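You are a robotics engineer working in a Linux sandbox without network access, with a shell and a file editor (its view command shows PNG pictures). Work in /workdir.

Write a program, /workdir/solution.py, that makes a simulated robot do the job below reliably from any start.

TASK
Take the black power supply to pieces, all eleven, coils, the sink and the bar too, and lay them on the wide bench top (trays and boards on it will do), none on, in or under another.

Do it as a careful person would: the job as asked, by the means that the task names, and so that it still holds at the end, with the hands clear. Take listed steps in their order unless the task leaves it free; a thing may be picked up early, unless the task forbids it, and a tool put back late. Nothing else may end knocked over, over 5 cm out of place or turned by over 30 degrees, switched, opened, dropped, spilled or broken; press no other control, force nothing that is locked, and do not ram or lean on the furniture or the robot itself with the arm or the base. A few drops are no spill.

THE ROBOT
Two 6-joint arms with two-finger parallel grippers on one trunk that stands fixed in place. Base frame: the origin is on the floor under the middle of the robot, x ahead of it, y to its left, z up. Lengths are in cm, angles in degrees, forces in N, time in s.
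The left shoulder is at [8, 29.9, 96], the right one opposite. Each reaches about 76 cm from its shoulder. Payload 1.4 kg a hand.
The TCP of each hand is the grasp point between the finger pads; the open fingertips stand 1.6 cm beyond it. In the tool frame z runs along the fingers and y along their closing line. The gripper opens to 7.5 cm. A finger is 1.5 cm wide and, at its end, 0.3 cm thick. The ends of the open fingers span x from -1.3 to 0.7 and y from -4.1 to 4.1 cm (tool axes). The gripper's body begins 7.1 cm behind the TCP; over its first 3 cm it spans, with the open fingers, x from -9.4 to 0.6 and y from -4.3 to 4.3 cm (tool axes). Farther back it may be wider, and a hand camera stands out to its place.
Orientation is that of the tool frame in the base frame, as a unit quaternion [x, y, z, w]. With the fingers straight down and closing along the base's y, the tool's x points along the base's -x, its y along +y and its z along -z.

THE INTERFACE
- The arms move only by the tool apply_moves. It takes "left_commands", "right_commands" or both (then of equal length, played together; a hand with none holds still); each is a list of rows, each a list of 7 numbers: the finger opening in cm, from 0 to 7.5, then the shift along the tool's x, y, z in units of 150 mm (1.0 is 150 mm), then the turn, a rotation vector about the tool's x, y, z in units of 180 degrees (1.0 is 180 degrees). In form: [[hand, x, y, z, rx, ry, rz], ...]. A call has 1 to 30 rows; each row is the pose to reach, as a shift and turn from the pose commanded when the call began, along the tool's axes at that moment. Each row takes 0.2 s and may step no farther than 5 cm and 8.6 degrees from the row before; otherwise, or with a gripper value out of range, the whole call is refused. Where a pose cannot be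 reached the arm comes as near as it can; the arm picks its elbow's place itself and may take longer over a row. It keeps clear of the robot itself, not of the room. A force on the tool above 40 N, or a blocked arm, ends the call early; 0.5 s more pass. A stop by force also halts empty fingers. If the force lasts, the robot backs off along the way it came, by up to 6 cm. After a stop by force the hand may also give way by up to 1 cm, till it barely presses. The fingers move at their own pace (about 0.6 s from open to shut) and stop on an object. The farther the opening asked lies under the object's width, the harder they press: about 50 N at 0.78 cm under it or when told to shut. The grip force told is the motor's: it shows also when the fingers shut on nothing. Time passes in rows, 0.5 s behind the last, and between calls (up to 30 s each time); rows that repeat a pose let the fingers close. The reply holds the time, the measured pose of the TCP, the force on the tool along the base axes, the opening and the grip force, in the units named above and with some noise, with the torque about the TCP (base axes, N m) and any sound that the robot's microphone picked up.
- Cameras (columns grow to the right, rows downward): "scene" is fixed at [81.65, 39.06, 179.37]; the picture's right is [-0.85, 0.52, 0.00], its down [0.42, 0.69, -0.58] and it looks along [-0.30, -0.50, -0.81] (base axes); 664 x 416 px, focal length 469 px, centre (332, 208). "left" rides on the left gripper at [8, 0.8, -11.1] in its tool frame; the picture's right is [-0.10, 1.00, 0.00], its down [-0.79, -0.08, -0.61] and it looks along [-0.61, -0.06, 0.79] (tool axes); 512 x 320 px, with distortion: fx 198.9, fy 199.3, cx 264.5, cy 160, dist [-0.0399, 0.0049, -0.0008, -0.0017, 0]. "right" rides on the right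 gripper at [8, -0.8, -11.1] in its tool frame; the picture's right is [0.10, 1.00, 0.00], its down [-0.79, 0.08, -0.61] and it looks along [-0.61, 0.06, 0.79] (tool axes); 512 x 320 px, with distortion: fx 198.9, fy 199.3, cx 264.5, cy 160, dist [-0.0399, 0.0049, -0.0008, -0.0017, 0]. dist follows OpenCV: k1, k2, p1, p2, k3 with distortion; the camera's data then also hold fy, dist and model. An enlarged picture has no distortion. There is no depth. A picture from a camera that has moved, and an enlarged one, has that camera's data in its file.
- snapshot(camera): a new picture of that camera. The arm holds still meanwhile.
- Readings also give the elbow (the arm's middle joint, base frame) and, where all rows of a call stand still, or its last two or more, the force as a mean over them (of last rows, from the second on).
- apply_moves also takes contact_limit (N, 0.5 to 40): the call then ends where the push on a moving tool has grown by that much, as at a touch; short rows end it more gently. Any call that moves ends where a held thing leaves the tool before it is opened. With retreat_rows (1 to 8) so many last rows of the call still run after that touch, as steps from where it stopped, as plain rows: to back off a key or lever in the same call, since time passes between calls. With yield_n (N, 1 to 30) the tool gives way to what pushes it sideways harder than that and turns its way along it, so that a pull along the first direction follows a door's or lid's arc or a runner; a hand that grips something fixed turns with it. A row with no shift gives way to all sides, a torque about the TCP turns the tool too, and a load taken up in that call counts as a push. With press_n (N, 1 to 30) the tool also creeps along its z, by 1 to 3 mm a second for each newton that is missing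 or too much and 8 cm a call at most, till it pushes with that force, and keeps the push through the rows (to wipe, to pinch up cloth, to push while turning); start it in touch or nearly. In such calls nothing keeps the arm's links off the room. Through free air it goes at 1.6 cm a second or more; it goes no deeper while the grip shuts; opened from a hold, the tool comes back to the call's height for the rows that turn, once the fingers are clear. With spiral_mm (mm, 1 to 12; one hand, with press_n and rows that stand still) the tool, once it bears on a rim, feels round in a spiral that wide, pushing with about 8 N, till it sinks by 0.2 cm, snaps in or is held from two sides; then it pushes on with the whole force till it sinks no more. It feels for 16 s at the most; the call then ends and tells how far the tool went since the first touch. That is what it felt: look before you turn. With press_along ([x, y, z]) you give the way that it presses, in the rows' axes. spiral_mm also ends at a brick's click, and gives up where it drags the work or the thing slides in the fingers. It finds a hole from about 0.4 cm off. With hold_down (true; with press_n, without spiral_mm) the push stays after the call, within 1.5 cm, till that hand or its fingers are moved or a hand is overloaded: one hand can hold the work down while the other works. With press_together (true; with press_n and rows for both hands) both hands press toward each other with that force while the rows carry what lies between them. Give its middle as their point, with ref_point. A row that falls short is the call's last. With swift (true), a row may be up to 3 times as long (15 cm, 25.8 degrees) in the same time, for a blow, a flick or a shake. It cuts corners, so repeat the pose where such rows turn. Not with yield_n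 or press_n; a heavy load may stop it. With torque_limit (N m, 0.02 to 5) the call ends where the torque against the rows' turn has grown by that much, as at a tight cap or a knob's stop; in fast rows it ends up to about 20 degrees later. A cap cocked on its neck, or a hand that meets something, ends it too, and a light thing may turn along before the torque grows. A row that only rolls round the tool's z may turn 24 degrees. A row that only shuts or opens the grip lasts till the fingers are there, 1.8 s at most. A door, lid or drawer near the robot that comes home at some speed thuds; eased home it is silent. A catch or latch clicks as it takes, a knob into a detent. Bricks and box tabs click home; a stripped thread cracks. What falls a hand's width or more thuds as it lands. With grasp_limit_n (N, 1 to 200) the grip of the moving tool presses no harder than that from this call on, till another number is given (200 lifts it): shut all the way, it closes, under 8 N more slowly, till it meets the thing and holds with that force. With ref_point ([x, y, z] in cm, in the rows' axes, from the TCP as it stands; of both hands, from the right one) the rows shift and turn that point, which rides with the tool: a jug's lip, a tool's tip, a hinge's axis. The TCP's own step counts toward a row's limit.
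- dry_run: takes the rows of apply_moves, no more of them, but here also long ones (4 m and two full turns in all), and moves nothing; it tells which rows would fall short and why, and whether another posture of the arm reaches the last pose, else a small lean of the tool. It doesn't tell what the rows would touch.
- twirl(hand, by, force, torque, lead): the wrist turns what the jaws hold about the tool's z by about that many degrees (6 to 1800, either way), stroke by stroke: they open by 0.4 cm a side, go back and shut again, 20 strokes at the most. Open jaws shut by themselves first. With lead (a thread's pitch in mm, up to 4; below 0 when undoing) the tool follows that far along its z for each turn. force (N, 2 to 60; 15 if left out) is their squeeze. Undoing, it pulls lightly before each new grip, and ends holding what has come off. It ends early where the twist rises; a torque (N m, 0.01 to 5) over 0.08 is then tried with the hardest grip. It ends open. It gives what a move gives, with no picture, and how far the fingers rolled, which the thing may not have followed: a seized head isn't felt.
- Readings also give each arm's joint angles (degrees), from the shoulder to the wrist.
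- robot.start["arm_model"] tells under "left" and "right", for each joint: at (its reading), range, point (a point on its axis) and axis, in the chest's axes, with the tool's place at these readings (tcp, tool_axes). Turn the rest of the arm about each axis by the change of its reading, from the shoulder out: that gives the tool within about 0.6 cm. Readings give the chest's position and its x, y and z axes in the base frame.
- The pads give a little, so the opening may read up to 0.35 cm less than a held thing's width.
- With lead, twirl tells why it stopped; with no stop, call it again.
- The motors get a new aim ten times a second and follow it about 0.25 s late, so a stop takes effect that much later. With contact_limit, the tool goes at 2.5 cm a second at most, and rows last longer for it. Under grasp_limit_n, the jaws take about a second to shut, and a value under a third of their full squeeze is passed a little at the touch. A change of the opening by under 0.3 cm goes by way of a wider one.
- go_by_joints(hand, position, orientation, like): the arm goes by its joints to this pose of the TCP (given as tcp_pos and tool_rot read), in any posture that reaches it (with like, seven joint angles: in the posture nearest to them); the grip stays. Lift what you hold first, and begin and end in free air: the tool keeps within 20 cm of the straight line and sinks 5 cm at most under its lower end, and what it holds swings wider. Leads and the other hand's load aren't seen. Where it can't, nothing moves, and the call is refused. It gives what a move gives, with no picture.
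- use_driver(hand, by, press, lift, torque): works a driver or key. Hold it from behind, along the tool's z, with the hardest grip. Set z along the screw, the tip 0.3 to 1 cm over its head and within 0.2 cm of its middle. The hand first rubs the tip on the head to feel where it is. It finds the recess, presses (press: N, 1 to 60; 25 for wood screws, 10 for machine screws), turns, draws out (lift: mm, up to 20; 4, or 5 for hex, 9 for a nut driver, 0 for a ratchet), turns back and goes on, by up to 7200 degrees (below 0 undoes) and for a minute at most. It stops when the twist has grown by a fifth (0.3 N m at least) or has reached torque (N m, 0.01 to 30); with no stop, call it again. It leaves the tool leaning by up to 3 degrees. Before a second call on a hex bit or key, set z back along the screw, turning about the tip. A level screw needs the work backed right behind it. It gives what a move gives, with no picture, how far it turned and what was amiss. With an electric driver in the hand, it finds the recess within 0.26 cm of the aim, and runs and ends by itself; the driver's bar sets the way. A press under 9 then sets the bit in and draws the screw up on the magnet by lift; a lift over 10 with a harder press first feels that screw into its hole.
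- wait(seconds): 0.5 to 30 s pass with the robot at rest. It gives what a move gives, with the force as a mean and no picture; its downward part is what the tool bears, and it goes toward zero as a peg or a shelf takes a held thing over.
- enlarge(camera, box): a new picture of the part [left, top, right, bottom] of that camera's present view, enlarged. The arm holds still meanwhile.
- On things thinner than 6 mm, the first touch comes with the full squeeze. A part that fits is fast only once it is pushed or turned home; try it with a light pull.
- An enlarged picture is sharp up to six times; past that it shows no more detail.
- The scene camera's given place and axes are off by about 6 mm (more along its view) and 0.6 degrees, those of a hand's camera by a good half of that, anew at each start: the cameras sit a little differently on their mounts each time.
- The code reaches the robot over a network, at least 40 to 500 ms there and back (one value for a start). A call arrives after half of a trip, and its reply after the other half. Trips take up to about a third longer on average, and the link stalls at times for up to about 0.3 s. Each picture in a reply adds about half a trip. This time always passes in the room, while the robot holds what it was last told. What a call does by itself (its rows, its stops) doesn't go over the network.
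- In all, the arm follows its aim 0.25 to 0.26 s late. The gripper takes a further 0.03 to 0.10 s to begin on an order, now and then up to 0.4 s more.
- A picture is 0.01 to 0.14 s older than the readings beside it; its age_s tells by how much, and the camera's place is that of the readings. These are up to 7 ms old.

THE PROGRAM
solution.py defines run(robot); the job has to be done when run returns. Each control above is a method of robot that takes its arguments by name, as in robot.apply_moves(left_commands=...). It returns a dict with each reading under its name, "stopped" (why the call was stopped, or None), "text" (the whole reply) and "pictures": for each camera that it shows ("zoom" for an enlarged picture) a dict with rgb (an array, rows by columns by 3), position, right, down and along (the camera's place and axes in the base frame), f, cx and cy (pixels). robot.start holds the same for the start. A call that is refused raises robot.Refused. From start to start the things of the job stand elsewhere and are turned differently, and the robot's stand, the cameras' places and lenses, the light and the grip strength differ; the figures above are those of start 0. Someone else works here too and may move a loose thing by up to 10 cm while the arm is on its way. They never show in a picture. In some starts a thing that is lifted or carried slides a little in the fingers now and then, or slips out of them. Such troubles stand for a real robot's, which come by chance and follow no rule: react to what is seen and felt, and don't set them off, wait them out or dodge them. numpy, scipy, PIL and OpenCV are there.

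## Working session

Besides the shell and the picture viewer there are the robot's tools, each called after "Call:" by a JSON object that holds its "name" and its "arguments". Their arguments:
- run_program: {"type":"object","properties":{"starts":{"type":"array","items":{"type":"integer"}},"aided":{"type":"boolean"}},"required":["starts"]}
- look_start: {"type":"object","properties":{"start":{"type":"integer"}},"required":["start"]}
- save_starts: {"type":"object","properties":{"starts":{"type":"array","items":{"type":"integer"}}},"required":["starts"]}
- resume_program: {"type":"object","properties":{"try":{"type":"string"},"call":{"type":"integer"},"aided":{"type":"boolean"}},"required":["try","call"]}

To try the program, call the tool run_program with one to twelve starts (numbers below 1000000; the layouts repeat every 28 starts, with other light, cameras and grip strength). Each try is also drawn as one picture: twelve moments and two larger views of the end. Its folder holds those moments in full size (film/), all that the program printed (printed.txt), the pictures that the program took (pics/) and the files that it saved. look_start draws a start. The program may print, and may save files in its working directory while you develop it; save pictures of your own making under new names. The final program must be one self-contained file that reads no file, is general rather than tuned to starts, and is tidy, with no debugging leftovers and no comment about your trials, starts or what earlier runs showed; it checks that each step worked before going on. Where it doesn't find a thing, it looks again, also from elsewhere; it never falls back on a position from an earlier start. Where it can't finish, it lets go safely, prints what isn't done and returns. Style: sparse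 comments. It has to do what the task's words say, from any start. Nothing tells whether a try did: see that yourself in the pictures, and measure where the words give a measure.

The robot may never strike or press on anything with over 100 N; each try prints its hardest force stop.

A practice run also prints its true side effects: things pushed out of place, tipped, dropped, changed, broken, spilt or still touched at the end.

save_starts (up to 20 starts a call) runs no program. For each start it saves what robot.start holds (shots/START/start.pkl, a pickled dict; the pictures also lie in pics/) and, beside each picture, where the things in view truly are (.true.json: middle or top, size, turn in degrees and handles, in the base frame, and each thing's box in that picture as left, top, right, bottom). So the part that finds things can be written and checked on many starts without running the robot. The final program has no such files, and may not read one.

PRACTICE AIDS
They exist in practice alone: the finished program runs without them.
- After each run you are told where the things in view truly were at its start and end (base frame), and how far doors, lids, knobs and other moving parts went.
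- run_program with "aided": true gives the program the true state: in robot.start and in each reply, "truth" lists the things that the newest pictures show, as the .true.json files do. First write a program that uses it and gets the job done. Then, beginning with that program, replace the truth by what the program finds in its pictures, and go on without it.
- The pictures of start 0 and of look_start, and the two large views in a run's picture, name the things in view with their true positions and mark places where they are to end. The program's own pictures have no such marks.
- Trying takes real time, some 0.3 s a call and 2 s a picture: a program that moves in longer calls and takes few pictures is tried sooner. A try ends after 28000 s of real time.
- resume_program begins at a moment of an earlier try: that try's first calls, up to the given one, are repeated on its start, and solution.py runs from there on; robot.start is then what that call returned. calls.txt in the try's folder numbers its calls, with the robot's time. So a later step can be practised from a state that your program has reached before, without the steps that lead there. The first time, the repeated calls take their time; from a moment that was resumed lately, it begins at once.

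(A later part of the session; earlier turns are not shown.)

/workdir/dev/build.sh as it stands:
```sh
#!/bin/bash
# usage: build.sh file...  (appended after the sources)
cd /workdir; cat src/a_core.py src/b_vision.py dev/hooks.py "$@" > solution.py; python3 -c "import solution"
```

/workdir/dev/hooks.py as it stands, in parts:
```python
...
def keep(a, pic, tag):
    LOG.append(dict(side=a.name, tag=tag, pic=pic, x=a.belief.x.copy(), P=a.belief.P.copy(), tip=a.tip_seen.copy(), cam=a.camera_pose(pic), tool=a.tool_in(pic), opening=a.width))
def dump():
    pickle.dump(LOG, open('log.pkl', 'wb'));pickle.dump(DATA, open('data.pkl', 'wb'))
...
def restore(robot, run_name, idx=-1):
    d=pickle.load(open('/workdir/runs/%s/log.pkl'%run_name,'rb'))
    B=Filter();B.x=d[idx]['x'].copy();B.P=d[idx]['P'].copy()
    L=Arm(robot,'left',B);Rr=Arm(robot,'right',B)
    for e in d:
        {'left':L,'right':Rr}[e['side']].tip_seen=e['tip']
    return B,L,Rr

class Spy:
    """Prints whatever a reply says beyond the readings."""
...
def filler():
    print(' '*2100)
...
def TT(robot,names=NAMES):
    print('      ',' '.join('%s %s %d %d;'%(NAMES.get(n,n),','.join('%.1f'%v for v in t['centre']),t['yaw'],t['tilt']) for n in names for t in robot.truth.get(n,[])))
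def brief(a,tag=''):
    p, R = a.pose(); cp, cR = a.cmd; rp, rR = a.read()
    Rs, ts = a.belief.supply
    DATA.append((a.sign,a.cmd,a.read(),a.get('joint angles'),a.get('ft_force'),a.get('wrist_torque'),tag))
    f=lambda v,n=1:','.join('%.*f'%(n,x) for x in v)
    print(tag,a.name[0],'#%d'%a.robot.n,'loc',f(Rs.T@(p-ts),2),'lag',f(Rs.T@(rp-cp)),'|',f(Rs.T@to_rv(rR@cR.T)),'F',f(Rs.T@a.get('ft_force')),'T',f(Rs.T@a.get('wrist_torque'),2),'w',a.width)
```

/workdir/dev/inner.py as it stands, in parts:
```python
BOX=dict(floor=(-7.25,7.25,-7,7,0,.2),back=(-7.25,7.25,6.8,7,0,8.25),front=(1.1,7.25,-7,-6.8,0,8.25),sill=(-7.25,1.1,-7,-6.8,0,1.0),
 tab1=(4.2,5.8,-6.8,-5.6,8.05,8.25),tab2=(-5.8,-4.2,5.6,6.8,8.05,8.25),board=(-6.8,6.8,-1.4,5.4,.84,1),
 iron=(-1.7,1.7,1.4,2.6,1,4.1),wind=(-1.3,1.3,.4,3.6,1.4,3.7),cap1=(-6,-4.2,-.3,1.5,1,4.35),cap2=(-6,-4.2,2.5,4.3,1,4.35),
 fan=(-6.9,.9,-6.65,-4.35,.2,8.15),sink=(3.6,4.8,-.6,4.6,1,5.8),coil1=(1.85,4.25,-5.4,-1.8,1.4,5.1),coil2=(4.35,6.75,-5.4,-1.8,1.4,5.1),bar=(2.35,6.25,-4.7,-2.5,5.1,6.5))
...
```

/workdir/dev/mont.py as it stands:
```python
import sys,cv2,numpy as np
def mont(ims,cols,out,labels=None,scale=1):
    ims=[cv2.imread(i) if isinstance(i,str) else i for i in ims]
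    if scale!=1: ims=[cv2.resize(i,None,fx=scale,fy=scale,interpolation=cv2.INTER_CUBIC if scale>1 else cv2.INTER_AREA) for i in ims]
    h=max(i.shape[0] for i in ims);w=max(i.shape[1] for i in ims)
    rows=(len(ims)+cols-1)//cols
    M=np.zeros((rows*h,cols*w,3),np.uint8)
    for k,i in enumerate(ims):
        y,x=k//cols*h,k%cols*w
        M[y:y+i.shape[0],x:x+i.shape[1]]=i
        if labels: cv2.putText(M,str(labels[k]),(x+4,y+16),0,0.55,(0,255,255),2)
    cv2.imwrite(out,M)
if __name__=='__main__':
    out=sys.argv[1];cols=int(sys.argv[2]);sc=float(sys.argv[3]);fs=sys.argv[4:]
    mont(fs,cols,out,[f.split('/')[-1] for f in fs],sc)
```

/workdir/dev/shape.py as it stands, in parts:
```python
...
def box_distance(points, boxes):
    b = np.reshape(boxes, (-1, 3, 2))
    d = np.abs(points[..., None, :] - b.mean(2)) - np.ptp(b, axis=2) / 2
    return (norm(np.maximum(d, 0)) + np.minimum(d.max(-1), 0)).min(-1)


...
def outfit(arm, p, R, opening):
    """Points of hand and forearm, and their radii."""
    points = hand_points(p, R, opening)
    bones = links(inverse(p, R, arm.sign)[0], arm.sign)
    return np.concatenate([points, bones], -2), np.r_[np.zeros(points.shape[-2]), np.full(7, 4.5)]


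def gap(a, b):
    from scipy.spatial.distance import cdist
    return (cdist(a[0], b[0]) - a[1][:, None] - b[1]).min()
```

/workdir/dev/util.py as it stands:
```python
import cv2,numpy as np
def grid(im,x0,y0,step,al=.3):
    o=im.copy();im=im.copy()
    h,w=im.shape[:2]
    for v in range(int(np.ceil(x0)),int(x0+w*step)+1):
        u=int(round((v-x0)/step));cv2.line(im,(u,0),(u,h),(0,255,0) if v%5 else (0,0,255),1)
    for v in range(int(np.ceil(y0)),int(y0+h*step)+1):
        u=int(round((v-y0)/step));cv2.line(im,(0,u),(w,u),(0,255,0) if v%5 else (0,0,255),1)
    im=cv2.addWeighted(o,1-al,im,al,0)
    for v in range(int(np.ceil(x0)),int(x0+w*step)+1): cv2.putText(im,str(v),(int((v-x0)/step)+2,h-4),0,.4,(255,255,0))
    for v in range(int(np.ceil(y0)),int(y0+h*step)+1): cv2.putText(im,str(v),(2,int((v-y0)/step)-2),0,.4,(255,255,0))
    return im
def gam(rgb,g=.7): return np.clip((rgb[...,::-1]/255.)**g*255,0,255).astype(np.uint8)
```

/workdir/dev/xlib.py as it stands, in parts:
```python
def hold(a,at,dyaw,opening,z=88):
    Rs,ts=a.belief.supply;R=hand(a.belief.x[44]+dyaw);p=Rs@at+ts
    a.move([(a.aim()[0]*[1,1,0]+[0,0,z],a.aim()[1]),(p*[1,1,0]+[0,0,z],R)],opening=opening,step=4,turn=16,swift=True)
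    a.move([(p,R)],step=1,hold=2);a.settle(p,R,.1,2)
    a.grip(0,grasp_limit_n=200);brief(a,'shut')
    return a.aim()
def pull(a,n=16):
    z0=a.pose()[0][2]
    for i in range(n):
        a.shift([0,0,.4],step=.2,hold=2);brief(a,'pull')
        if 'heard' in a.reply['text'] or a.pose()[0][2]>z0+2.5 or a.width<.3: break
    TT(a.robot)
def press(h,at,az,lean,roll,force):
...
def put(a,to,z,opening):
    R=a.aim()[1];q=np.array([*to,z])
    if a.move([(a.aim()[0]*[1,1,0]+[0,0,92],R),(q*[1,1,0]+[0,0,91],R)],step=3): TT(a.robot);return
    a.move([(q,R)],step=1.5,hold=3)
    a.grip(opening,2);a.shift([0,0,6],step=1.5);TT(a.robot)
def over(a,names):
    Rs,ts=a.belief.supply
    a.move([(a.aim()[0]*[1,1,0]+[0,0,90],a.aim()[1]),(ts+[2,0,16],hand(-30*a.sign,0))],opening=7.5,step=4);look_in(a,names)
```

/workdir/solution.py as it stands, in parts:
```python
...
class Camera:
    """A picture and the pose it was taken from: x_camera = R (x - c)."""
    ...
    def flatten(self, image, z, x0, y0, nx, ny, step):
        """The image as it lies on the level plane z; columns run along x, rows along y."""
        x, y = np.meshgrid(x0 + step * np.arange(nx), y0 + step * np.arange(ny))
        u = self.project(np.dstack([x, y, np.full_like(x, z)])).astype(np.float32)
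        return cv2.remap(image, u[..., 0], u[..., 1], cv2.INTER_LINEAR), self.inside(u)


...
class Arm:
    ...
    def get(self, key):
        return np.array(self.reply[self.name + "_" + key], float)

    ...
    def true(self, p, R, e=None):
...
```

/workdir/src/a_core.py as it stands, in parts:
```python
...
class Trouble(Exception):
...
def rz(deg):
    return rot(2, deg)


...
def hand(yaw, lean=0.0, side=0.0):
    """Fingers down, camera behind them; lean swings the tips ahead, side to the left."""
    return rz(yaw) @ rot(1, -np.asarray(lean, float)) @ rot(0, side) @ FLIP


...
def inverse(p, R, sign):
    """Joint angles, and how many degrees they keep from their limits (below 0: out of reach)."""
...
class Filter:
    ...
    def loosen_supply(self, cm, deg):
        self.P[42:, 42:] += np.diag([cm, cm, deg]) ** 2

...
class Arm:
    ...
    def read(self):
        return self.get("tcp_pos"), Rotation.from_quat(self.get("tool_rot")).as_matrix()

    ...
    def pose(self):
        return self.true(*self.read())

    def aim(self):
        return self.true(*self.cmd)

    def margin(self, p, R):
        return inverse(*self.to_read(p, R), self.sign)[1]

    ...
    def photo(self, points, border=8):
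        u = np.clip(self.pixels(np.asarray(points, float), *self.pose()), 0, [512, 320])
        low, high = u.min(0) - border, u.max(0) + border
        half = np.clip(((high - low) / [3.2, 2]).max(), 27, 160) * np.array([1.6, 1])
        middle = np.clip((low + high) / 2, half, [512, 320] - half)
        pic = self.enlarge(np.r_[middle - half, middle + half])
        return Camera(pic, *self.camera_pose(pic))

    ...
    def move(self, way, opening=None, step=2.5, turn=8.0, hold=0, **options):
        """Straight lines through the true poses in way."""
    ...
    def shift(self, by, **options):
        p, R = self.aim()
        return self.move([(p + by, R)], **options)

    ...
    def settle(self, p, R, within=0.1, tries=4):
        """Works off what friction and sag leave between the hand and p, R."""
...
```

Call:
{"name": "resume_program", "arguments": {"try": "008_start26", "call": 131, "aided": true}}

```text
start 26: the program ran to its end; ended at 349 s after 58 calls; force stops 1, the hardest at 48 N; side effects: st board is still touched; picture: runs/015_start26/film.png
truly, at the start (base frame, cm): wide bench top top [45.0, -7.0, 76.0], turned -90.0 degrees; black supply chassis middle [37.7, 15.7, 80.1], turned -88.0 degrees; dusty supply fan middle [32.1, 18.5, 80.2], turned -88.0 degrees; black supply hood middle [37.7, 15.7, 81.4], turned -88.0 degrees; brass hood screw middle [43.7, 21.0, 84.9], turned -88.0 degrees; brass hood screw middle [31.7, 10.5, 84.9], turned -88.0 degrees; dust brush middle [55.0, 28.0, 76.8], turned -86.0 degrees; thumb screw middle [59.2, 10.0, 84.9], turned -90.0 degrees; sponge middle [64.5, 18.0, 77.6]; sleeved loom middle [63.9, 29.6, 76.8]; scrap scale tare button middle [55.4, 46.0, 77.9], slid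 to -0.0 (shut 0.0, open 0.2); supply rocker switch middle [67.4, 26.6, 80.6], turned to -11.0 degrees (shut -11.0, open 11.0); mended supply connector middle [62.5, 36.0, 76.5], turned 0.0 degrees; supply hood middle [65.0, 5.0, 80.4], turned -90.0 degrees; start bridge middle [62.5, 38.0, 76.5], turned 0.0 degrees; dead supply board middle [64.5, 5.0, 79.2], turned -90.0 degrees
truly, at the end (base frame, cm): wide bench top top [45.0, -7.0, 76.0], turned -90.0 degrees; black supply chassis middle [37.1, 16.0, 80.1], turned -87.0 degrees; supply circuit board middle [39.1, 16.1, 78.7], turned -87.0 degrees; comb heat sink middle [39.3, 11.9, 79.4], turned -87.0 degrees; dusty supply fan middle [31.5, 25.4, 80.6], turned -90.0 degrees; leaved steel core middle [33.7, 11.5, 78.8], turned -87.0 degrees; taped choke coil middle [33.7, 12.8, 79.3], turned -87.0 degrees; taped choke coil middle [33.8, 10.3, 79.3], turned -87.0 degrees; leaved steel bar middle [47.0, 26.3, 76.6], turned -87.0 degrees; black supply hood middle [34.3, 37.5, 81.1], turned -90.0 degrees; dust brush middle [55.0, 28.0, 76.8], turned -86.0 degrees; dead supply board middle [64.5, 5.0, 79.2], turned -90.0 degrees; supply hood middle [65.0, 5.0, 80.4], turned -90.0 degrees; sponge middle [64.5, 18.0, 77.6]; dead power supply middle [64.5, 5.0, 80.1], turned -90.0 degrees; sleeved loom middle [63.9, 29.6, 76.8]
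truly, parts that move: scrap scale tare button slides from 0 (shut) to 2 (open) mm: -0 at the start, -0 to -0 on the way, -0 at the end; supply rocker switch turns from -11 (shut) to 11 (open) degrees: -11 at the start, -11 to -11 on the way, -11 at the end
 bo 39.1,16.1,78.7 -87 0; si 39.3,11.9,79.4 -87 0; fan 31.5,25.4,80.6 -90 9; core 33.7,11.5,78.8 -87 0; coil 33.7,12.8,79.3 -87 0; coil 33.8,10.3,79.3 -87 0; bar 47.0,26.3,76.6 -87 0;
       ch 37.1,16.0,80.1 -87 0; bo 39.1,16.1,78.7 -87 0; si 39.3,11.9,79.4 -87 0; fan 31.5,25.4,80.6 -90 9; core 33.7,11.5,78.8 -87 0; coil 33.7,12.8,79.3 -87 0; coil 33.8,10.3,79.3 -87 0; bar 47.0,26.3,76.6 -87 0;
```

```bash
cd /workdir; cut -c1-250 runs/015_start26/printed.txt
```

```text
look l 0.54 483 848 surprise 2.0 [ 0.13 -0.13  0.08] [ 0.23  0.06 -0.18]
shut l #8 loc -2.92,-5.57,7.79 lag -0.1,-0.1,0.1 | 0.7,0.2,-0.9 F -0.1,-0.6,-0.8 T 0.08,-0.03,0.01 w 2.4
pull l #9 loc -2.98,-5.60,7.84 lag -0.1,-0.1,-0.3 | 0.6,0.3,-0.8 F 0.3,-0.0,-3.2 T 0.13,0.08,0.03 w 2.4
pull l #10 loc -3.01,-5.63,7.87 lag -0.2,-0.1,-0.6 | 0.5,0.2,-0.8 F -0.9,-1.5,-5.5 T 0.07,0.07,0.05 w 2.4
pull l #11 loc -3.00,-5.72,7.97 lag -0.2,-0.2,-1.0 | 0.2,0.4,-0.8 F -0.5,1.0,-6.3 T -0.03,0.13,0.07 w 2.4
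pull l #12 loc -3.11,-5.90,8.20 lag -0.3,-0.4,-1.1 | -0.6,0.7,-0.8 F -0.3,0.9,-7.3 T -0.02,0.13,0.05 w 2.4
pull l #13 loc -3.20,-6.09,8.42 lag -0.4,-0.6,-1.3 | -1.1,0.9,-0.7 F 0.7,0.3,-8.6 T -0.11,0.19,0.06 w 2.4
   >>#14 heard: pop
pull l #14 loc -2.86,-5.63,9.86 lag -0.0,-0.1,-0.3 | 0.2,0.1,-0.8 F 0.7,0.4,-1.8 T 0.03,-0.04,-0.01 w 2.4
       ch 37.1,15.9,80.1 -87 0; bo 39.1,16.1,78.7 -87 0; si 39.3,11.9,79.4 -87 0; fan 31.9,18.4,82.2 -87 0; core 33.7,11.5,78.8 -87 0; coil 33.6,12.7,79.3 -87 0; coil 33.8,10.2,79.3 -87 0; bar 33.7,11.5,81.9 -87 0;
       ch 37.1,15.9,80.1 -87 0; bo 39.1,16.1,78.7 -87 0; si 39.3,11.9,79.4 -87 0; fan 31.5,25.4,80.6 -91 9; core 33.7,11.5,78.8 -87 0; coil 33.6,12.7,79.3 -87 0; coil 33.8,10.2,79.3 -87 0; bar 33.7,11.5,81.9 -87 0;
look l 0.52 467 871 surprise 1.9 [0.05 0.66 0.09] [ 0.14 -0.08 -0.26]
look r 0.47 599 954 surprise 1.5 [-0.47 -2.11 -0.14] [0.8  0.43 0.26]
look r 0.58 550 855 surprise 4.5 [ 0.16 -0.19 -0.01] [ 0.71 -0.14  0.08]
look r 0.48 480 832 surprise 22.7 [-0.4   0.28  0.62] [-0.44 -1.14  0.34]
over r #29 loc 7.14,1.90,3.24 lag -0.0,-0.0,0.1 | -0.2,0.1,0.3 F 1.0,-1.5,1.1 T -0.02,0.04,0.02 w 0.0
touch r #30 loc 6.93,2.05,2.25 lag -0.2,0.1,0.6 | 0.2,0.7,0.3 F 1.1,-0.4,0.6 T 0.00,0.04,0.03 w 0.0
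press r #31 loc 6.80,2.19,2.10 lag -1.0,0.9,2.7 | 1.7,4.0,1.0 F 0.6,0.4,4.4 T 0.00,0.04,0.03 w 0.0
press r #32 loc 6.79,2.18,1.93 lag -2.0,1.7,4.8 | 3.3,7.6,1.5 F 1.8,-0.7,9.2 T -0.06,0.05,0.02 w 0.0
press r #33 loc 6.81,2.15,1.83 lag -3.0,2.6,6.9 | 4.8,11.2,2.1 F 1.9,-0.4,12.6 T -0.03,0.15,0.00 w 0.0
       ch 37.1,16.0,80.1 -87 0; bo 39.1,16.1,78.7 -87 0; si 39.3,11.9,79.4 -87 0; fan 31.5,25.4,80.6 -91 9; core 33.7,11.5,78.8 -87 0; coil 33.6,12.7,79.3 -87 0; coil 33.8,10.2,79.3 -87 0; bar 33.7,11.5,81.9 -87 0;
look l 0.57 476 853 surprise 1.0 [ 0.02 -0.01  0.09] [ 0.06 -0.07 -0.03]
BAR
shut l #40 loc 4.20,-3.71,6.95 lag -0.2,-0.1,0.1 | 0.7,0.3,-0.7 F -0.9,-1.0,0.3 T 0.10,-0.23,-0.02 w 3.82
pull l #41 loc 4.18,-3.74,6.98 lag -0.2,-0.2,-0.3 | 0.6,0.3,-0.7 F -1.3,-1.3,-1.9 T 0.09,-0.20,-0.03 w 3.82
pull l #42 loc 4.15,-3.77,7.00 lag -0.2,-0.2,-0.7 | 0.5,0.5,-0.7 F -1.9,-1.8,-5.8 T 0.08,-0.24,0.00 w 3.82
   >>#43 heard: pop
pull l #43 loc 4.11,-3.82,7.46 lag -0.2,-0.3,-0.7 | -0.1,0.7,-0.7 F -0.6,-0.5,-1.6 T -0.01,-0.02,-0.03 w 3.82
       ch 37.1,16.0,80.1 -87 0; bo 39.1,16.1,78.7 -87 0; si 39.3,11.9,79.4 -87 0; fan 31.5,25.4,80.6 -91 9; core 33.7,11.5,78.8 -87 0; coil 33.7,12.7,79.3 -87 0; coil 33.8,10.2,79.3 -87 0; bar 33.6,11.5,82.4 -87 1;
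       ch 37.1,16.0,80.1 -87 0; bo 39.1,16.1,78.7 -87 0; si 39.3,11.9,79.4 -87 0; fan 31.5,25.4,80.6 -91 9; core 33.7,11.5,78.8 -87 0; coil 33.7,12.8,79.3 -87 0; coil 33.8,10.3,79.3 -87 0; bar 47.0,26.3,76.6 -87 0;
look l 0.55 457 814 surprise 0.2 [ 0.06 -0.06  0.04] [ 0.   -0.03 -0.08]
COIL1
   >>#53 stopped in row 1 (left hand): the force on the tool passed its limit at 48 N (the readings are from after the stop); the commanded pose is now the measured one
shut l #54 loc 2.54,-3.54,8.18 lag 0.3,0.3,-0.4 | 0.5,-0.8,0.2 F 1.9,1.7,0.5 T 0.00,0.03,0.00 w 0.02
pull l #56 loc 2.45,-3.69,8.17 lag 0.2,0.2,-0.8 | 0.1,-0.5,0.2 F 0.4,0.1,-0.1 T -0.05,0.01,0.00 w 0.02
       ch 37.1,16.0,80.1 -87 0; bo 39.1,16.1,78.7 -87 0; si 39.3,11.9,79.4 -87 0; fan 31.5,25.4,80.6 -90 9; core 33.7,11.5,78.8 -87 0; coil 33.7,12.8,79.3 -87 0; coil 33.8,10.3,79.3 -87 0; bar 47.0,26.3,76.6 -87 0;
       ch 37.1,16.0,80.1 -87 0; bo 39.1,16.1,78.7 -87 0; si 39.3,11.9,79.4 -87 0; fan 31.5,25.4,80.6 -90 9; core 33.7,11.5,78.8 -87 0; coil 33.7,12.8,79.3 -87 0; coil 33.8,10.3,79.3 -87 0; bar 47.0,26.3,76.6 -87 0;
                                                                                                                                                                                                                                                          
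```

```bash
cd /workdir && sed -n '176,184p' runs/015_start26/calls.txt | tr '\n' ';'; python3 - <<'E'
import pickle
print([e['tag'] for e in pickle.load(open('runs/015_start26/log.pkl','rb'))])
s=open('dev/xlib.py').read()
s=s.replace("""def hold(a,at,dyaw,opening,z=88):
    Rs,ts=a.belief.supply;R=hand(a.belief.x[44]+dyaw);p=Rs@at+ts
""","""def hold(a,at,dyaw,opening,z=88,names=None,other=None):
    Rs,ts=a.belief.supply;R=hand(a.belief.x[44]+dyaw);p=Rs@at+ts
    if names:
        o=outfit(a,p,R,opening);c=box_distance((o[0][:-7]-ts)@Rs,[BOX[n] for n in names]).min();g=gap(o,outfit(other,*other.pose(),0))
        print('clear %.2f gap %.1f margin %.0f'%(c,g,a.margin(p,R)))
        if c<.1 or g<1: raise Trouble('no room')
""")
s=s.replace("a.move([(p,R)],step=1,hold=2);a.settle","a.move([(p+[0,0,3],R)],step=2);a.settle(p+[0,0,3],R,.1,2)\n    if a.move([(p,R)],step=1,hold=2,contact_limit=10): raise Trouble('hit')\n    a.settle")
open('dev/xlib.py','w').write(s)
E
cat > dev/x8.py <<'E'
def run(robot):
    robot=Spy(robot);robot.start=robot.wait(seconds=0.5)
    B,L,Rr=restore(robot,'015_start26',6)
    for a,b in zip((L,Rr),restore(robot,'008_start26')[1:]): a.tip_seen=b.tip_seen
    Rr.cmd=[d for d in pickle.load(open('/workdir/runs/015_start26/data.pkl','rb')) if d[0]<0][-1][1];Rr.opening=0
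    try:
        names=[n for n in BOX if n not in('fan','bar')];TT(robot)
        print('SINK');hold(L,[4.2,1.6,6.2],90,2.4,92,names,Rr);pull(L);L.shift([0,0,2]);TT(robot);keep(L,L.photo([L.pose()[0]+[0,0,-3]],80).pic,'sink');put(L,[46,33],81.2,2.6);names.remove('sink')
        B.loosen_supply(.3,1);over(L,names)
        print('COILS');hold(L,[4.3,-3.6,5.0],90,5.9,92,names,Rr);keep(L,L.photo([L.pose()[0]+[0,0,-2]],80).pic,'coil');pull(L);L.shift([0,0,1],hold=2);brief(L);TT(robot);L.shift([0,0,1],hold=2);brief(L);TT(robot)
        keep(L,L.photo([L.pose()[0]+[0,0,-4]],80).pic,'coil')
    finally: dump()
    filler()
E
bash dev/build.sh dev/inner.py dev/shape.py dev/xlib.py dev/x8.py
```

```text
176 327.6 s apply_moves;177 329.1 s apply_moves;178 331.1 s apply_moves;179 333.4 s apply_moves;180 333.9 s enlarge;181 336.5 s apply_moves;182 340.0 s apply_moves;183 341.2 s apply_moves;184 342.5 s apply_moves;['in', 'in', 'in', 'in', 'in', 'in', 'in', 'coil', 'coil']
```

Call:
{"name": "resume_program", "arguments": {"try": "015_start26", "call": 180, "aided": true}}

```text
start 26: the program ran to its end; ended at 396 s after 35 calls; force stops 0; side effects: st board is still touched; st coil1 is still touched; st coil2 is still touched; picture: runs/016_start26/film.png
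truly, at the start (base frame, cm): wide bench top top [45.0, -7.0, 76.0], turned -90.0 degrees; black supply chassis middle [37.7, 15.7, 80.1], turned -88.0 degrees; dusty supply fan middle [32.1, 18.5, 80.2], turned -88.0 degrees; black supply hood middle [37.7, 15.7, 81.4], turned -88.0 degrees; brass hood screw middle [43.7, 21.0, 84.9], turned -88.0 degrees; brass hood screw middle [31.7, 10.5, 84.9], turned -88.0 degrees; dust brush middle [55.0, 28.0, 76.8], turned -86.0 degrees; thumb screw middle [59.2, 10.0, 84.9], turned -90.0 degrees; sponge middle [64.5, 18.0, 77.6]; sleeved loom middle [63.9, 29.6, 76.8]; scrap scale tare button middle [55.4, 46.0, 77.9], slid to -0.0 (shut 0.0, open 0.2); supply rocker switch middle [67.4, 26.6, 80.6], turned to -11.0 degrees (shut -11.0, open 11.0); mended supply connector middle [62.5, 36.0, 76.5], turned 0.0 degrees; supply hood middle [65.0, 5.0, 80.4], turned -90.0 degrees; start bridge middle [62.5, 38.0, 76.5], turned 0.0 degrees; dead supply board middle [64.5, 5.0, 79.2], turned -90.0 degrees
truly, at the end (base frame, cm): wide bench top top [45.0, -7.0, 76.0], turned -90.0 degrees; black supply chassis middle [37.3, 16.0, 80.1], turned -87.0 degrees; supply circuit board middle [39.3, 16.1, 78.7], turned -87.0 degrees; comb heat sink middle [47.8, 32.4, 78.4], turned -87.0 degrees; dusty supply fan middle [31.6, 25.4, 80.6], turned -90.0 degrees; leaved steel core middle [33.9, 11.5, 78.8], turned -87.0 degrees; taped choke coil middle [33.8, 12.7, 82.2], turned -88.0 degrees; taped choke coil middle [33.9, 10.3, 82.2], turned -87.0 degrees; leaved steel bar middle [49.2, 20.5, 76.6], turned -83.0 degrees; black supply hood middle [34.3, 37.5, 81.1], turned -90.0 degrees; dust brush middle [55.0, 28.0, 76.8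], turned -86.0 degrees; dead supply board middle [64.5, 5.0, 79.2], turned -90.0 degrees; supply hood middle [65.0, 5.0, 80.4], turned -90.0 degrees; sponge middle [64.5, 18.0, 77.6]; dead power supply middle [64.5, 5.0, 80.1], turned -90.0 degrees; sleeved loom middle [63.9, 29.6, 76.8]
truly, parts that move: scrap scale tare button slides from 0 (shut) to 2 (open) mm: -0 at the start, -0 to -0 on the way, -0 at the end; supply rocker switch turns from -11 (shut) to 11 (open) degrees: -11 at the start, -11 to -11 on the way, -11 at the end
0; coil 33.8,12.7,81.3 -88 0; coil 33.9,10.3,81.3 -87 0; bar 49.2,20.5,76.6 -83 0;
 l #34 loc 4.24,-3.69,7.96 lag -0.1,0.1,-0.4 | 0.6,0.3,-0.4 F 0.5,-0.5,-1.3 T 0.01,-0.03,0.01 w 4.65
       ch 37.3,16.0,80.1 -87 0; bo 39.3,16.1,78.7 -87 0; si 47.8,32.4,78.4 -87 0; fan 31.6,25.4,80.6 -90 9; core 33.9,11.5,78.8 -87 0; coil 33.8,12.7,82.2 -88 0; coil 33.9,10.3,82.2 -87 0; bar 49.2,20.5,76.6 -83 0;
```

```bash
cd /workdir; cut -c1-250 runs/016_start26/printed.txt
```

```text
       ch 37.3,15.9,80.1 -87 0; bo 39.3,16.0,78.7 -87 0; si 39.5,11.8,79.4 -87 0; fan 31.6,25.4,80.6 -90 8; core 33.9,11.4,78.8 -87 0; coil 33.8,12.7,79.3 -87 0; coil 34.0,10.2,79.3 -87 0; bar 47.1,26.4,76.6 -88 0;
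SINK
clear 0.60 gap 2.3 margin 41
shut l #9 loc 4.23,1.60,6.07 lag -0.1,-0.0,0.1 | 0.5,0.3,-0.7 F 0.2,-1.0,0.1 T 0.02,0.03,0.06 w 1.13
pull l #10 loc 4.21,1.56,6.12 lag -0.1,-0.1,-0.3 | 0.4,0.4,-0.8 F -0.1,-0.5,-2.3 T 0.02,0.02,0.04 w 1.13
pull l #11 loc 4.19,1.51,6.15 lag -0.1,-0.1,-0.6 | 0.4,0.4,-0.8 F -0.3,-0.9,-3.5 T 0.12,-0.08,0.03 w 1.13
pull l #12 loc 4.17,1.50,6.19 lag -0.1,-0.1,-1.0 | 0.2,0.4,-0.8 F 0.5,-1.7,-6.2 T 0.13,-0.08,0.00 w 1.13
   >>#13 heard: pop
pull l #13 loc 4.21,1.56,7.23 lag -0.1,-0.1,-0.4 | 0.2,0.4,-0.8 F -0.1,-0.1,-1.7 T 0.01,0.01,0.01 w 1.13
       ch 37.3,15.9,80.1 -87 0; bo 39.3,16.0,78.7 -87 0; si 39.5,11.8,80.5 -87 0; fan 31.6,25.4,80.6 -90 9; core 33.9,11.4,78.8 -87 0; coil 33.8,12.7,79.3 -87 0; coil 34.0,10.2,79.3 -87 0; bar 47.1,26.4,76.6 -88 0;
       ch 37.3,15.9,80.1 -87 0; bo 39.3,16.0,78.7 -87 0; si 39.5,11.8,82.6 -87 0; fan 31.6,25.4,80.6 -90 9; core 33.9,11.4,78.8 -87 0; coil 33.8,12.7,79.3 -87 0; coil 34.0,10.2,79.3 -87 0; bar 47.1,26.4,76.6 -88 0;
       ch 37.3,15.9,80.1 -87 0; bo 39.3,16.0,78.7 -87 0; si 47.8,32.4,78.4 -87 0; fan 31.6,25.4,80.6 -90 9; core 33.9,11.5,78.8 -87 0; coil 33.8,12.7,79.3 -87 0; coil 34.0,10.2,79.3 -87 0; bar 49.2,20.5,76.6 -83 0;
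look l 0.54 459 785 surprise 0.9 [-0.02 -0.25  0.04] [ 0.07 -0.06  0.27]
COILS
clear 0.50 gap 1.5 margin 49
   >>#27 heard: pop
shut l #27 loc 4.37,-3.59,5.01 lag 0.0,0.2,0.2 | 1.0,-0.2,-0.6 F 0.2,-0.4,0.8 T -0.01,0.07,0.03 w 4.68
pull l #29 loc 4.32,-3.61,5.03 lag -0.0,0.2,-0.2 | 0.9,-0.1,-0.6 F 1.1,-0.2,-1.1 T -0.04,0.08,0.07 w 4.68
pull l #30 loc 4.30,-3.64,5.06 lag -0.0,0.2,-0.5 | 0.9,0.0,-0.6 F 1.2,0.5,-3.9 T -0.04,0.10,0.01 w 4.68
pull l #31 loc 4.26,-3.69,5.11 lag -0.1,0.1,-0.9 | 0.8,0.1,-0.6 F 0.0,0.1,-5.5 T 0.05,-0.03,0.00 w 4.65
   >>#32 heard: pop
pull l #32 loc 4.25,-3.65,5.93 lag -0.1,0.1,-0.5 | 0.6,0.3,-0.4 F 0.9,1.0,-1.8 T 0.01,-0.08,0.01 w 4.65
       ch 37.3,16.0,80.1 -87 0; bo 39.3,16.1,78.7 -87 0; si 47.8,32.4,78.4 -87 0; fan 31.6,25.4,80.6 -90 9; core 33.9,11.5,78.8 -87 0; coil 33.8,12.7,80.2 -88 0; coil 34.0,10.3,80.1 -87 0; bar 49.2,20.5,76.6 -83 0;
 l #33 loc 4.26,-3.69,7.05 lag -0.1,0.1,-0.3 | 0.6,0.3,-0.4 F -0.4,-0.2,-1.7 T 0.00,0.00,0.02 w 4.65
       ch 37.3,16.0,80.1 -87 0; bo 39.3,16.1,78.7 -87 0; si 47.8,32.4,78.4 -87 0; fan 31.6,25.4,80.6 -90 9; core 33.9,11.5,78.8 -87 0; coil 33.8,12.7,81.3 -88 0; coil 33.9,10.3,81.3 -87 0; bar 49.2,20.5,76.6 -83 0;
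 l #34 loc 4.24,-3.69,7.96 lag -0.1,0.1,-0.4 | 0.6,0.3,-0.4 F 0.5,-0.5,-1.3 T 0.01,-0.03,0.01 w 4.65
       ch 37.3,16.0,80.1 -87 0; bo 39.3,16.1,78.7 -87 0; si 47.8,32.4,78.4 -87 0; fan 31.6,25.4,80.6 -90 9; core 33.9,11.5,78.8 -87 0; coil 33.8,12.7,82.2 -88 0; coil 33.9,10.3,82.2 -87 0; bar 49.2,20.5,76.6 -83 0;
                                                                                                                                                                                                                                                          
```

```bash
cd /workdir && cat > dev/x8.py <<'E'
def search(h,at,o,names):
    Rs,ts=h.belief.supply;res=[]
    for az in range(-15,136,15):
          for lean in (35,45,55,62):
            for roll in(-110,-90,-60,-30,0,30,60,90,110):
                Rh=hand(az,lean)@rz(roll);tip=Rs@at+ts+[0,0,.3];ph=tip-Rh@[0,0,1.65]
                if inverse(ph,Rh,-1)[1]<8: continue
                oh=outfit(h,ph,Rh,0)
                if (oh[0][16:,2]-oh[1][16:]).min()<76.8: continue
                c=box_distance((oh[0][24:-7]-ts)@Rs,[BOX[n] for n in names]).min()
                if c<.6: continue
                res.append((round(float(gap(o,oh)),1),az,lean,roll,round(float(c),1)))
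    res.sort(reverse=True);print(at,res[:4]);return res[0]
def run(robot):
    robot=Spy(robot);robot.start=robot.wait(seconds=0.5)
    B,L,Rr=restore(robot,'015_start26',6)
    for a,b in zip((L,Rr),restore(robot,'008_start26')[1:]): a.tip_seen=b.tip_seen
    Rr.cmd=[d for d in pickle.load(open('/workdir/runs/015_start26/data.pkl','rb')) if d[0]<0][-1][1];Rr.opening=0
    try:
        names=[n for n in BOX if n not in('fan','bar')];TT(robot)
        print('SINK');hold(L,[4.2,1.6,6.2],90,2.4,92,names,Rr);pull(L);put(L,[46,33],81.2,2.6);names.remove('sink')
        B.loosen_supply(.3,1);over(L,names)
        print('COILS');hold(L,[4.3,-3.6,5.0],90,5.9,92,names,Rr);pull(L);Rs,ts=B.supply
        L.move([(Rs@[4.3,-3.5,7]+ts,L.aim()[1]),(Rs@[4.3,-3.4,9.3]+ts,L.aim()[1]),(Rs@[4.3,-2.9,10.3]+ts,L.aim()[1])],step=.6);brief(L);TT(robot)
        put(L,[46,40],79.6,6);keep(L,L.photo([L.pose()[0]+[0,0,-8]],60).pic,'coils')
        names.remove('coil1');names.remove('coil2');BOX['core']=(2.35,6.25,-4.7,-2.5,.2,5.3);names.append('core')
        B.loosen_supply(.3,1);over(L,names)
        print('CORE');hold(L,[4.3,-3.6,5.2],90,5.0,92,names,Rr);pull(L);put(L,[46,47],81,5);names.remove('core');keep(L,L.photo([L.pose()[0]+[0,0,-8]],60).pic,'core')
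        p,R=Rr.pose();R=hand(90,55)@rz(90);Rr.move([(p+[0,0,.5],R),(p+[0,-6,4],R),(p+[0,-12,10],R)],step=1.5)
        B.loosen_supply(.3,1);over(L,names)
        Rs,ts=B.supply;best=[]
        for dy,op in((90,4.6),(0,4.4)):
            o=outfit(L,Rs@[0,2,4.2]+ts,hand(B.x[44]+dy),op)
            print('own',box_distance((o[0][:-7]-ts)@Rs,[BOX[n] for n in names]).min())
            for at in([1.5,-3,.2],[-1,-3,.2],[4.3,-3.6,.2]): best.append((search(Rr,at,o,names),at,dy,op))
        (g,az,lean,roll,c),at,dy,op=max(best);print(max(best))
        L.move([([30,30,96],hand(0,0))],step=4)
        R=hand(az,lean)@rz(roll);Rr.move([(Rs@at+ts+rz(az)@[-9,0,14],R)],step=3)
        press(Rr,at,az,lean,roll,18)
        print('BOARD');hold(L,[0,2,4.2],dy,op,92,names,Rr);pull(L);keep(L,L.photo([L.pose()[0]+[0,0,-2]],100).pic,'board')
    finally: dump()
    filler()
E
bash dev/build.sh dev/inner.py dev/shape.py dev/xlib.py dev/x8.py
```

```text
(no output)
```

Call:
{"name": "resume_program", "arguments": {"try": "015_start26", "call": 180, "aided": true}}

```text
start 26: the program ran to its end; ended at 499 s after 84 calls; force stops 0; side effects: st board is still touched; st chassis is still touched; picture: runs/017_start26/film.png
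truly, at the start (base frame, cm): wide bench top top [45.0, -7.0, 76.0], turned -90.0 degrees; black supply chassis middle [37.7, 15.7, 80.1], turned -88.0 degrees; dusty supply fan middle [32.1, 18.5, 80.2], turned -88.0 degrees; black supply hood middle [37.7, 15.7, 81.4], turned -88.0 degrees; brass hood screw middle [43.7, 21.0, 84.9], turned -88.0 degrees; brass hood screw middle [31.7, 10.5, 84.9], turned -88.0 degrees; dust brush middle [55.0, 28.0, 76.8], turned -86.0 degrees; thumb screw middle [59.2, 10.0, 84.9], turned -90.0 degrees; sponge middle [64.5, 18.0, 77.6]; sleeved loom middle [63.9, 29.6, 76.8]; scrap scale tare button middle [55.4, 46.0, 77.9], slid to -0.0 (shut 0.0, open 0.2); supply rocker switch middle [67.4, 26.6, 80.6], turned to -11.0 degrees (shut -11.0, open 11.0); mended supply connector middle [62.5, 36.0, 76.5], turned 0.0 degrees; supply hood middle [65.0, 5.0, 80.4], turned -90.0 degrees; start bridge middle [62.5, 38.0, 76.5], turned 0.0 degrees; dead supply board middle [64.5, 5.0, 79.2], turned -90.0 degrees
truly, at the end (base frame, cm): black supply chassis middle [37.5, 16.3, 80.1], turned -87.0 degrees; supply circuit board middle [39.5, 16.4, 79.0], turned -87.0 degrees; comb heat sink middle [47.6, 32.4, 78.4], turned -87.0 degrees; dusty supply fan middle [31.7, 25.5, 80.6], turned -90.0 degrees; leaved steel core middle [47.2, 46.2, 78.5], turned -87.0 degrees; taped choke coil middle [47.1, 40.5, 77.8], turned -88.0 degrees; taped choke coil middle [47.2, 38.1, 77.8], turned -88.0 degrees; leaved steel bar middle [47.1, 26.4, 76.6], turned -88.0 degrees; black supply hood middle [34.3, 37.5, 81.1], turned -90.0 degrees; dust brush middle [55.0, 28.0, 76.8], turned -86.0 degrees; thumb screw middle [59.2, 10.0, 84.9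], turned -90.0 degrees; sponge middle [64.5, 18.0, 77.6]; dead supply board middle [64.5, 5.0, 79.2], turned -90.0 degrees; sleeved loom middle [63.9, 29.6, 76.8]; supply hood middle [65.0, 5.0, 80.4], turned -90.0 degrees; dead power supply middle [64.5, 5.0, 80.1], turned -90.0 degrees
truly, parts that move: scrap scale tare button slides from 0 (shut) to 2 (open) mm: -0 at the start, -0 to -0 on the way, -0 at the end; supply rocker switch turns from -11 (shut) to 11 (open) degrees: -11 at the start, -11 to -11 on the way, -11 at the end
0.2 | 1.7,1.5,-0.9 F -1.2,-2.8,-1.5 T 0.54,-0.08,-0.09 w 3.6
   >>#83 heard: pop
pull l #83 loc -0.34,2.11,5.41 lag -0.3,0.5,-0.3 | 1.5,1.4,-0.8 F -0.0,1.1,-1.3 T 0.01,0.01,0.00 w 3.6
       ch 37.5,16.3,80.1 -87 0; bo 39.5,16.4,79.0 -87 0; si 47.6,32.4,78.4 -87 0; fan 31.7,25.5,80.6 -90 8; core 47.2,46.2,78.5 -87 0; coil 47.1,40.5,77.8 -88 0; coil 47.2,38.1,77.8 -88 0; bar 47.1,26.4,76.6 -88 0;
```

```bash
cd /workdir; sed -n '/COILS/,$p' runs/017_start26/printed.txt | cut -c1-250
```

```text
COILS
clear 0.50 gap 1.5 margin 49
   >>#26 heard: pop
shut l #26 loc 4.36,-3.60,4.95 lag -0.1,0.2,0.1 | 0.8,0.3,-0.8 F -0.3,0.5,-0.3 T 0.00,0.03,0.05 w 4.73
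pull l #27 loc 4.35,-3.64,4.99 lag -0.1,0.2,-0.2 | 0.8,0.5,-0.8 F 0.5,-0.7,-2.3 T 0.05,0.06,0.02 w 4.73
pull l #28 loc 4.31,-3.66,5.00 lag -0.2,0.1,-0.6 | 0.6,0.6,-0.7 F -0.2,0.3,-4.2 T 0.00,0.05,0.04 w 4.73
pull l #29 loc 4.25,-3.66,5.06 lag -0.2,0.1,-1.0 | 0.6,0.7,-0.7 F 1.0,-0.6,-7.1 T 0.02,-0.03,-0.01 w 4.7
   >>#30 heard: pop
pull l #30 loc 4.28,-3.69,5.93 lag -0.2,0.1,-0.5 | 0.6,0.7,-0.7 F 0.7,0.7,-1.2 T 0.03,-0.05,-0.01 w 4.7
       ch 37.3,16.0,80.1 -87 0; bo 39.3,16.1,78.7 -87 0; si 47.6,32.4,78.4 -87 0; fan 31.6,25.4,80.6 -90 9; core 33.9,11.5,78.8 -87 0; coil 33.8,12.7,80.2 -88 0; coil 33.9,10.3,80.2 -87 0; bar 47.1,26.4,76.6 -88 0;
 l #31 loc 4.15,-3.00,9.87 lag -0.1,-0.1,-0.4 | 0.3,0.7,-0.7 F -0.4,-0.4,-2.2 T 0.07,-0.01,0.02 w 4.7
       ch 37.3,16.0,80.1 -87 0; bo 39.3,16.1,78.7 -87 0; si 47.6,32.4,78.4 -87 0; fan 31.6,25.4,80.6 -90 9; core 33.9,11.5,78.8 -87 0; coil 34.4,12.7,84.1 -88 1; coil 34.5,10.3,84.1 -88 0; bar 47.1,26.4,76.6 -88 0;
       ch 37.3,16.0,80.1 -87 0; bo 39.3,16.1,78.7 -87 0; si 47.6,32.4,78.4 -87 0; fan 31.6,25.4,80.6 -90 9; core 33.9,11.5,78.8 -87 0; coil 47.1,40.5,77.8 -88 0; coil 47.2,38.1,77.8 -88 0; bar 47.1,26.4,76.6 -88 0;
look l 0.57 428 786 surprise 0.2 [ 0.02 -0.04  0.01] [ 0.05 -0.05 -0.04]
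CORE
clear 0.55 gap 2.0 margin 48
shut l #46 loc 4.32,-3.62,5.10 lag -0.1,0.2,0.2 | 0.8,0.2,-0.8 F 0.1,-0.1,0.3 T 0.04,0.06,0.02 w 3.59
pull l #47 loc 4.28,-3.63,5.13 lag -0.1,0.2,-0.2 | 0.8,0.3,-0.8 F 0.0,0.5,-1.2 T 0.02,0.02,-0.04 w 3.59
pull l #48 loc 4.24,-3.70,5.15 lag -0.2,0.1,-0.6 | 0.7,0.4,-0.8 F -0.2,0.7,-3.7 T -0.00,-0.03,0.01 w 3.59
pull l #49 loc 4.21,-3.72,5.19 lag -0.2,0.1,-0.9 | 0.7,0.4,-0.8 F 0.4,0.6,-5.0 T 0.02,-0.02,-0.01 w 3.59
pull l #50 loc 4.24,-3.72,5.22 lag -0.2,0.1,-1.3 | 0.7,0.4,-0.8 F 1.1,-0.5,-8.9 T -0.02,-0.12,-0.04 w 3.59
pull l #51 loc 4.24,-3.72,5.24 lag -0.2,0.1,-1.7 | 0.7,0.5,-0.8 F -0.4,-0.5,-10.5 T -0.02,-0.18,-0.05 w 3.59
   >>#52 heard: pop
pull l #52 loc 4.02,-3.98,6.48 lag -0.4,-0.2,-0.9 | -0.2,1.0,-0.8 F -0.2,0.4,-2.4 T 0.03,0.01,0.00 w 3.59
       ch 37.3,16.0,80.1 -87 0; bo 39.3,16.1,78.7 -87 0; si 47.6,32.4,78.4 -87 0; fan 31.6,25.4,80.6 -90 9; core 33.5,11.8,80.0 -87 1; coil 47.1,40.5,77.8 -88 0; coil 47.2,38.1,77.8 -88 0; bar 47.1,26.4,76.6 -88 0;
       ch 37.3,16.0,80.1 -87 0; bo 39.3,16.1,78.7 -87 0; si 47.6,32.4,78.4 -87 0; fan 31.6,25.4,80.6 -90 9; core 47.2,46.2,78.5 -87 0; coil 47.1,40.5,77.8 -88 0; coil 47.2,38.1,77.8 -88 0; bar 47.1,26.4,76.6 -88 0;
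look l 0.62 446 710 surprise 0.5 [-0.02  0.02  0.04] [ 0.08 -0.05  0.08]
own 0.2609756097560978
[1.5, -3, 0.2] [(0.8, 105, 45, 0, 0.7), (0.7, 75, 35, 90, 0.7), (0.4, 120, 45, 30, 0.7), (0.3, 120, 35, 0, 0.7)]
[-1, -3, 0.2] [(3.9, 15, 55, -90, 0.6), (3.9, 0, 55, -90, 0.8), (2.5, 15, 45, -90, 0.7), (2.4, 0, 45, -90, 1.0)]
[4.3, -3.6, 0.2] [(4.6, 75, 55, 90, 0.8), (4.3, 75, 45, 90, 0.9), (4.1, 75, 35, 110, 1.1), (3.3, 90, 45, 90, 0.7)]
own 0.5999999999999983
[1.5, -3, 0.2] [(-0.9, 75, 35, 90, 0.7), (-2.7, 105, 45, 30, 0.9), (-2.8, 105, 45, 0, 0.7), (-3.3, 120, 45, 30, 0.7)]
[-1, -3, 0.2] [(3.0, 0, 55, -90, 0.8), (3.0, 0, 45, -90, 1.0), (2.9, 15, 55, -90, 0.6), (2.8, 15, 45, -90, 0.7)]
[4.3, -3.6, 0.2] [(0.8, 75, 55, 90, 0.8), (0.8, 75, 45, 90, 0.9), (0.6, 90, 35, 110, 0.7), (0.6, 75, 35, 110, 1.1)]
((4.6, 75, 55, 90, 0.8), [4.3, -3.6, 0.2], 90, 4.6)
over r #64 loc 5.52,-4.02,2.32 lag -0.1,0.1,0.2 | 0.2,0.3,0.3 F 1.3,-0.2,0.3 T -0.00,-0.01,0.02 w 0.02
touch r #65 loc 5.43,-3.99,1.48 lag -0.2,0.0,0.6 | 0.0,0.5,0.2 F 1.9,-2.2,2.8 T 0.04,-0.04,-0.03 w 0.02
press r #66 loc 5.42,-3.98,1.33 lag -1.4,1.0,3.0 | 2.7,4.8,0.7 F 1.1,-0.5,5.1 T -0.02,-0.03,0.00 w 0.02
press r #67 loc 5.45,-3.99,1.15 lag -2.8,2.2,5.3 | 5.7,9.6,1.8 F 3.4,-2.3,12.5 T 0.13,-0.03,-0.08 w 0.02
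press r #68 loc 5.54,-4.06,0.98 lag -4.3,3.4,7.4 | 8.3,14.1,2.4 F 5.9,-3.0,16.2 T 0.23,-0.04,-0.13 w 0.02
       ch 37.4,16.3,80.1 -87 0; bo 39.4,16.4,78.7 -87 0; si 47.6,32.4,78.4 -87 0; fan 31.6,25.5,80.6 -90 8; core 47.2,46.2,78.5 -87 0; coil 47.1,40.5,77.8 -88 0; coil 47.2,38.1,77.8 -88 0; bar 47.1,26.4,76.6 -88 0;
BOARD
clear 0.26 gap 4.6 margin 47
shut l #75 loc -0.33,2.15,4.88 lag -0.3,0.6,2.4 | 2.0,1.4,-0.9 F -1.2,-2.8,11.5 T 0.57,0.20,-0.03 w 3.6
pull l #76 loc -0.35,2.16,4.92 lag -0.3,0.6,2.0 | 2.0,1.4,-0.8 F -1.4,-2.8,9.2 T 0.57,0.19,-0.04 w 3.6
pull l #77 loc -0.32,2.19,4.96 lag -0.3,0.6,1.7 | 2.0,1.4,-0.9 F -1.4,-2.2,7.3 T 0.56,0.10,-0.03 w 3.6
pull l #78 loc -0.33,2.19,4.99 lag -0.3,0.6,1.3 | 2.0,1.4,-0.9 F -1.2,-2.5,6.0 T 0.59,0.07,-0.05 w 3.6
pull l #79 loc -0.35,2.17,5.01 lag -0.3,0.6,0.9 | 2.0,1.4,-0.9 F -2.3,-1.8,4.0 T 0.63,0.02,-0.03 w 3.6
pull l #80 loc -0.36,2.15,5.05 lag -0.4,0.6,0.6 | 2.0,1.5,-0.9 F -2.2,-3.1,1.7 T 0.66,0.02,-0.01 w 3.6
pull l #81 loc -0.37,2.13,5.06 lag -0.4,0.5,0.2 | 1.8,1.5,-0.9 F -2.2,-3.1,-0.8 T 0.57,-0.02,-0.07 w 3.6
pull l #82 loc -0.37,2.10,5.10 lag -0.4,0.5,-0.2 | 1.7,1.5,-0.9 F -1.2,-2.8,-1.5 T 0.54,-0.08,-0.09 w 3.6
   >>#83 heard: pop
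pull l #83 loc -0.34,2.11,5.41 lag -0.3,0.5,-0.3 | 1.5,1.4,-0.8 F -0.0,1.1,-1.3 T 0.01,0.01,0.00 w 3.6
       ch 37.5,16.3,80.1 -87 0; bo 39.5,16.4,79.0 -87 0; si 47.6,32.4,78.4 -87 0; fan 31.7,25.5,80.6 -90 8; core 47.2,46.2,78.5 -87 0; coil 47.1,40.5,77.8 -88 0; coil 47.2,38.1,77.8 -88 0; bar 47.1,26.4,76.6 -88 0;
                                                                                                                                                                                                                                                          
```

```bash
cd /workdir && python3 - <<'E'
import json,glob,pickle,sys
sys.path.insert(0,'dev')
from solution import *
from mont import mont
from util import *
out=[]
for s in range(28):
    T={}
    for f in glob.glob(f'shots/{s}/pics/*.true.json'):
        d=json.load(open(f))
        for t in [v for v in d.values() if isinstance(v,list) and v and isinstance(v[0],dict)][0]: T[t['name']]=t
    b=T['wide bench top'];h=T.get('black supply hood')
    out.append(f"{s}: b{b['top'][0]:.0f},{b['top'][1]:.0f},{b['yaw']:.0f} s{h['centre'][0]:.0f},{h['centre'][1]:.0f},{h['yaw']:.0f}")
print(' | '.join(out))
ims=[]
for s in (21,26,9,3):
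    st=pickle.load(open(f'shots/{s}/start.pkl','rb'))
    for c in('left','right','scene'):
        pic=st['pictures'][c]
        if c!='scene':
            K=np.array([[pic['f'],0,pic['cx']],[0,pic['fy'],pic['cy']],[0,0,1]]);pic=dict(pic,rgb=cv2.undistort(pic['rgb'],K,np.array(pic['dist'])))
        im,seen=Camera(pic).flatten(pic['rgb'][...,::-1].copy(),76,15,-75,260,600,.25)
        ims.append(np.ascontiguousarray(im.transpose(1,0,2)[::-1,::-1]))
mont(ims,3,'viz/a.png')
E
```

```text
Traceback (most recent call last):
  File "<stdin>", line 12, in <module>
KeyError: 'wide bench top'
```

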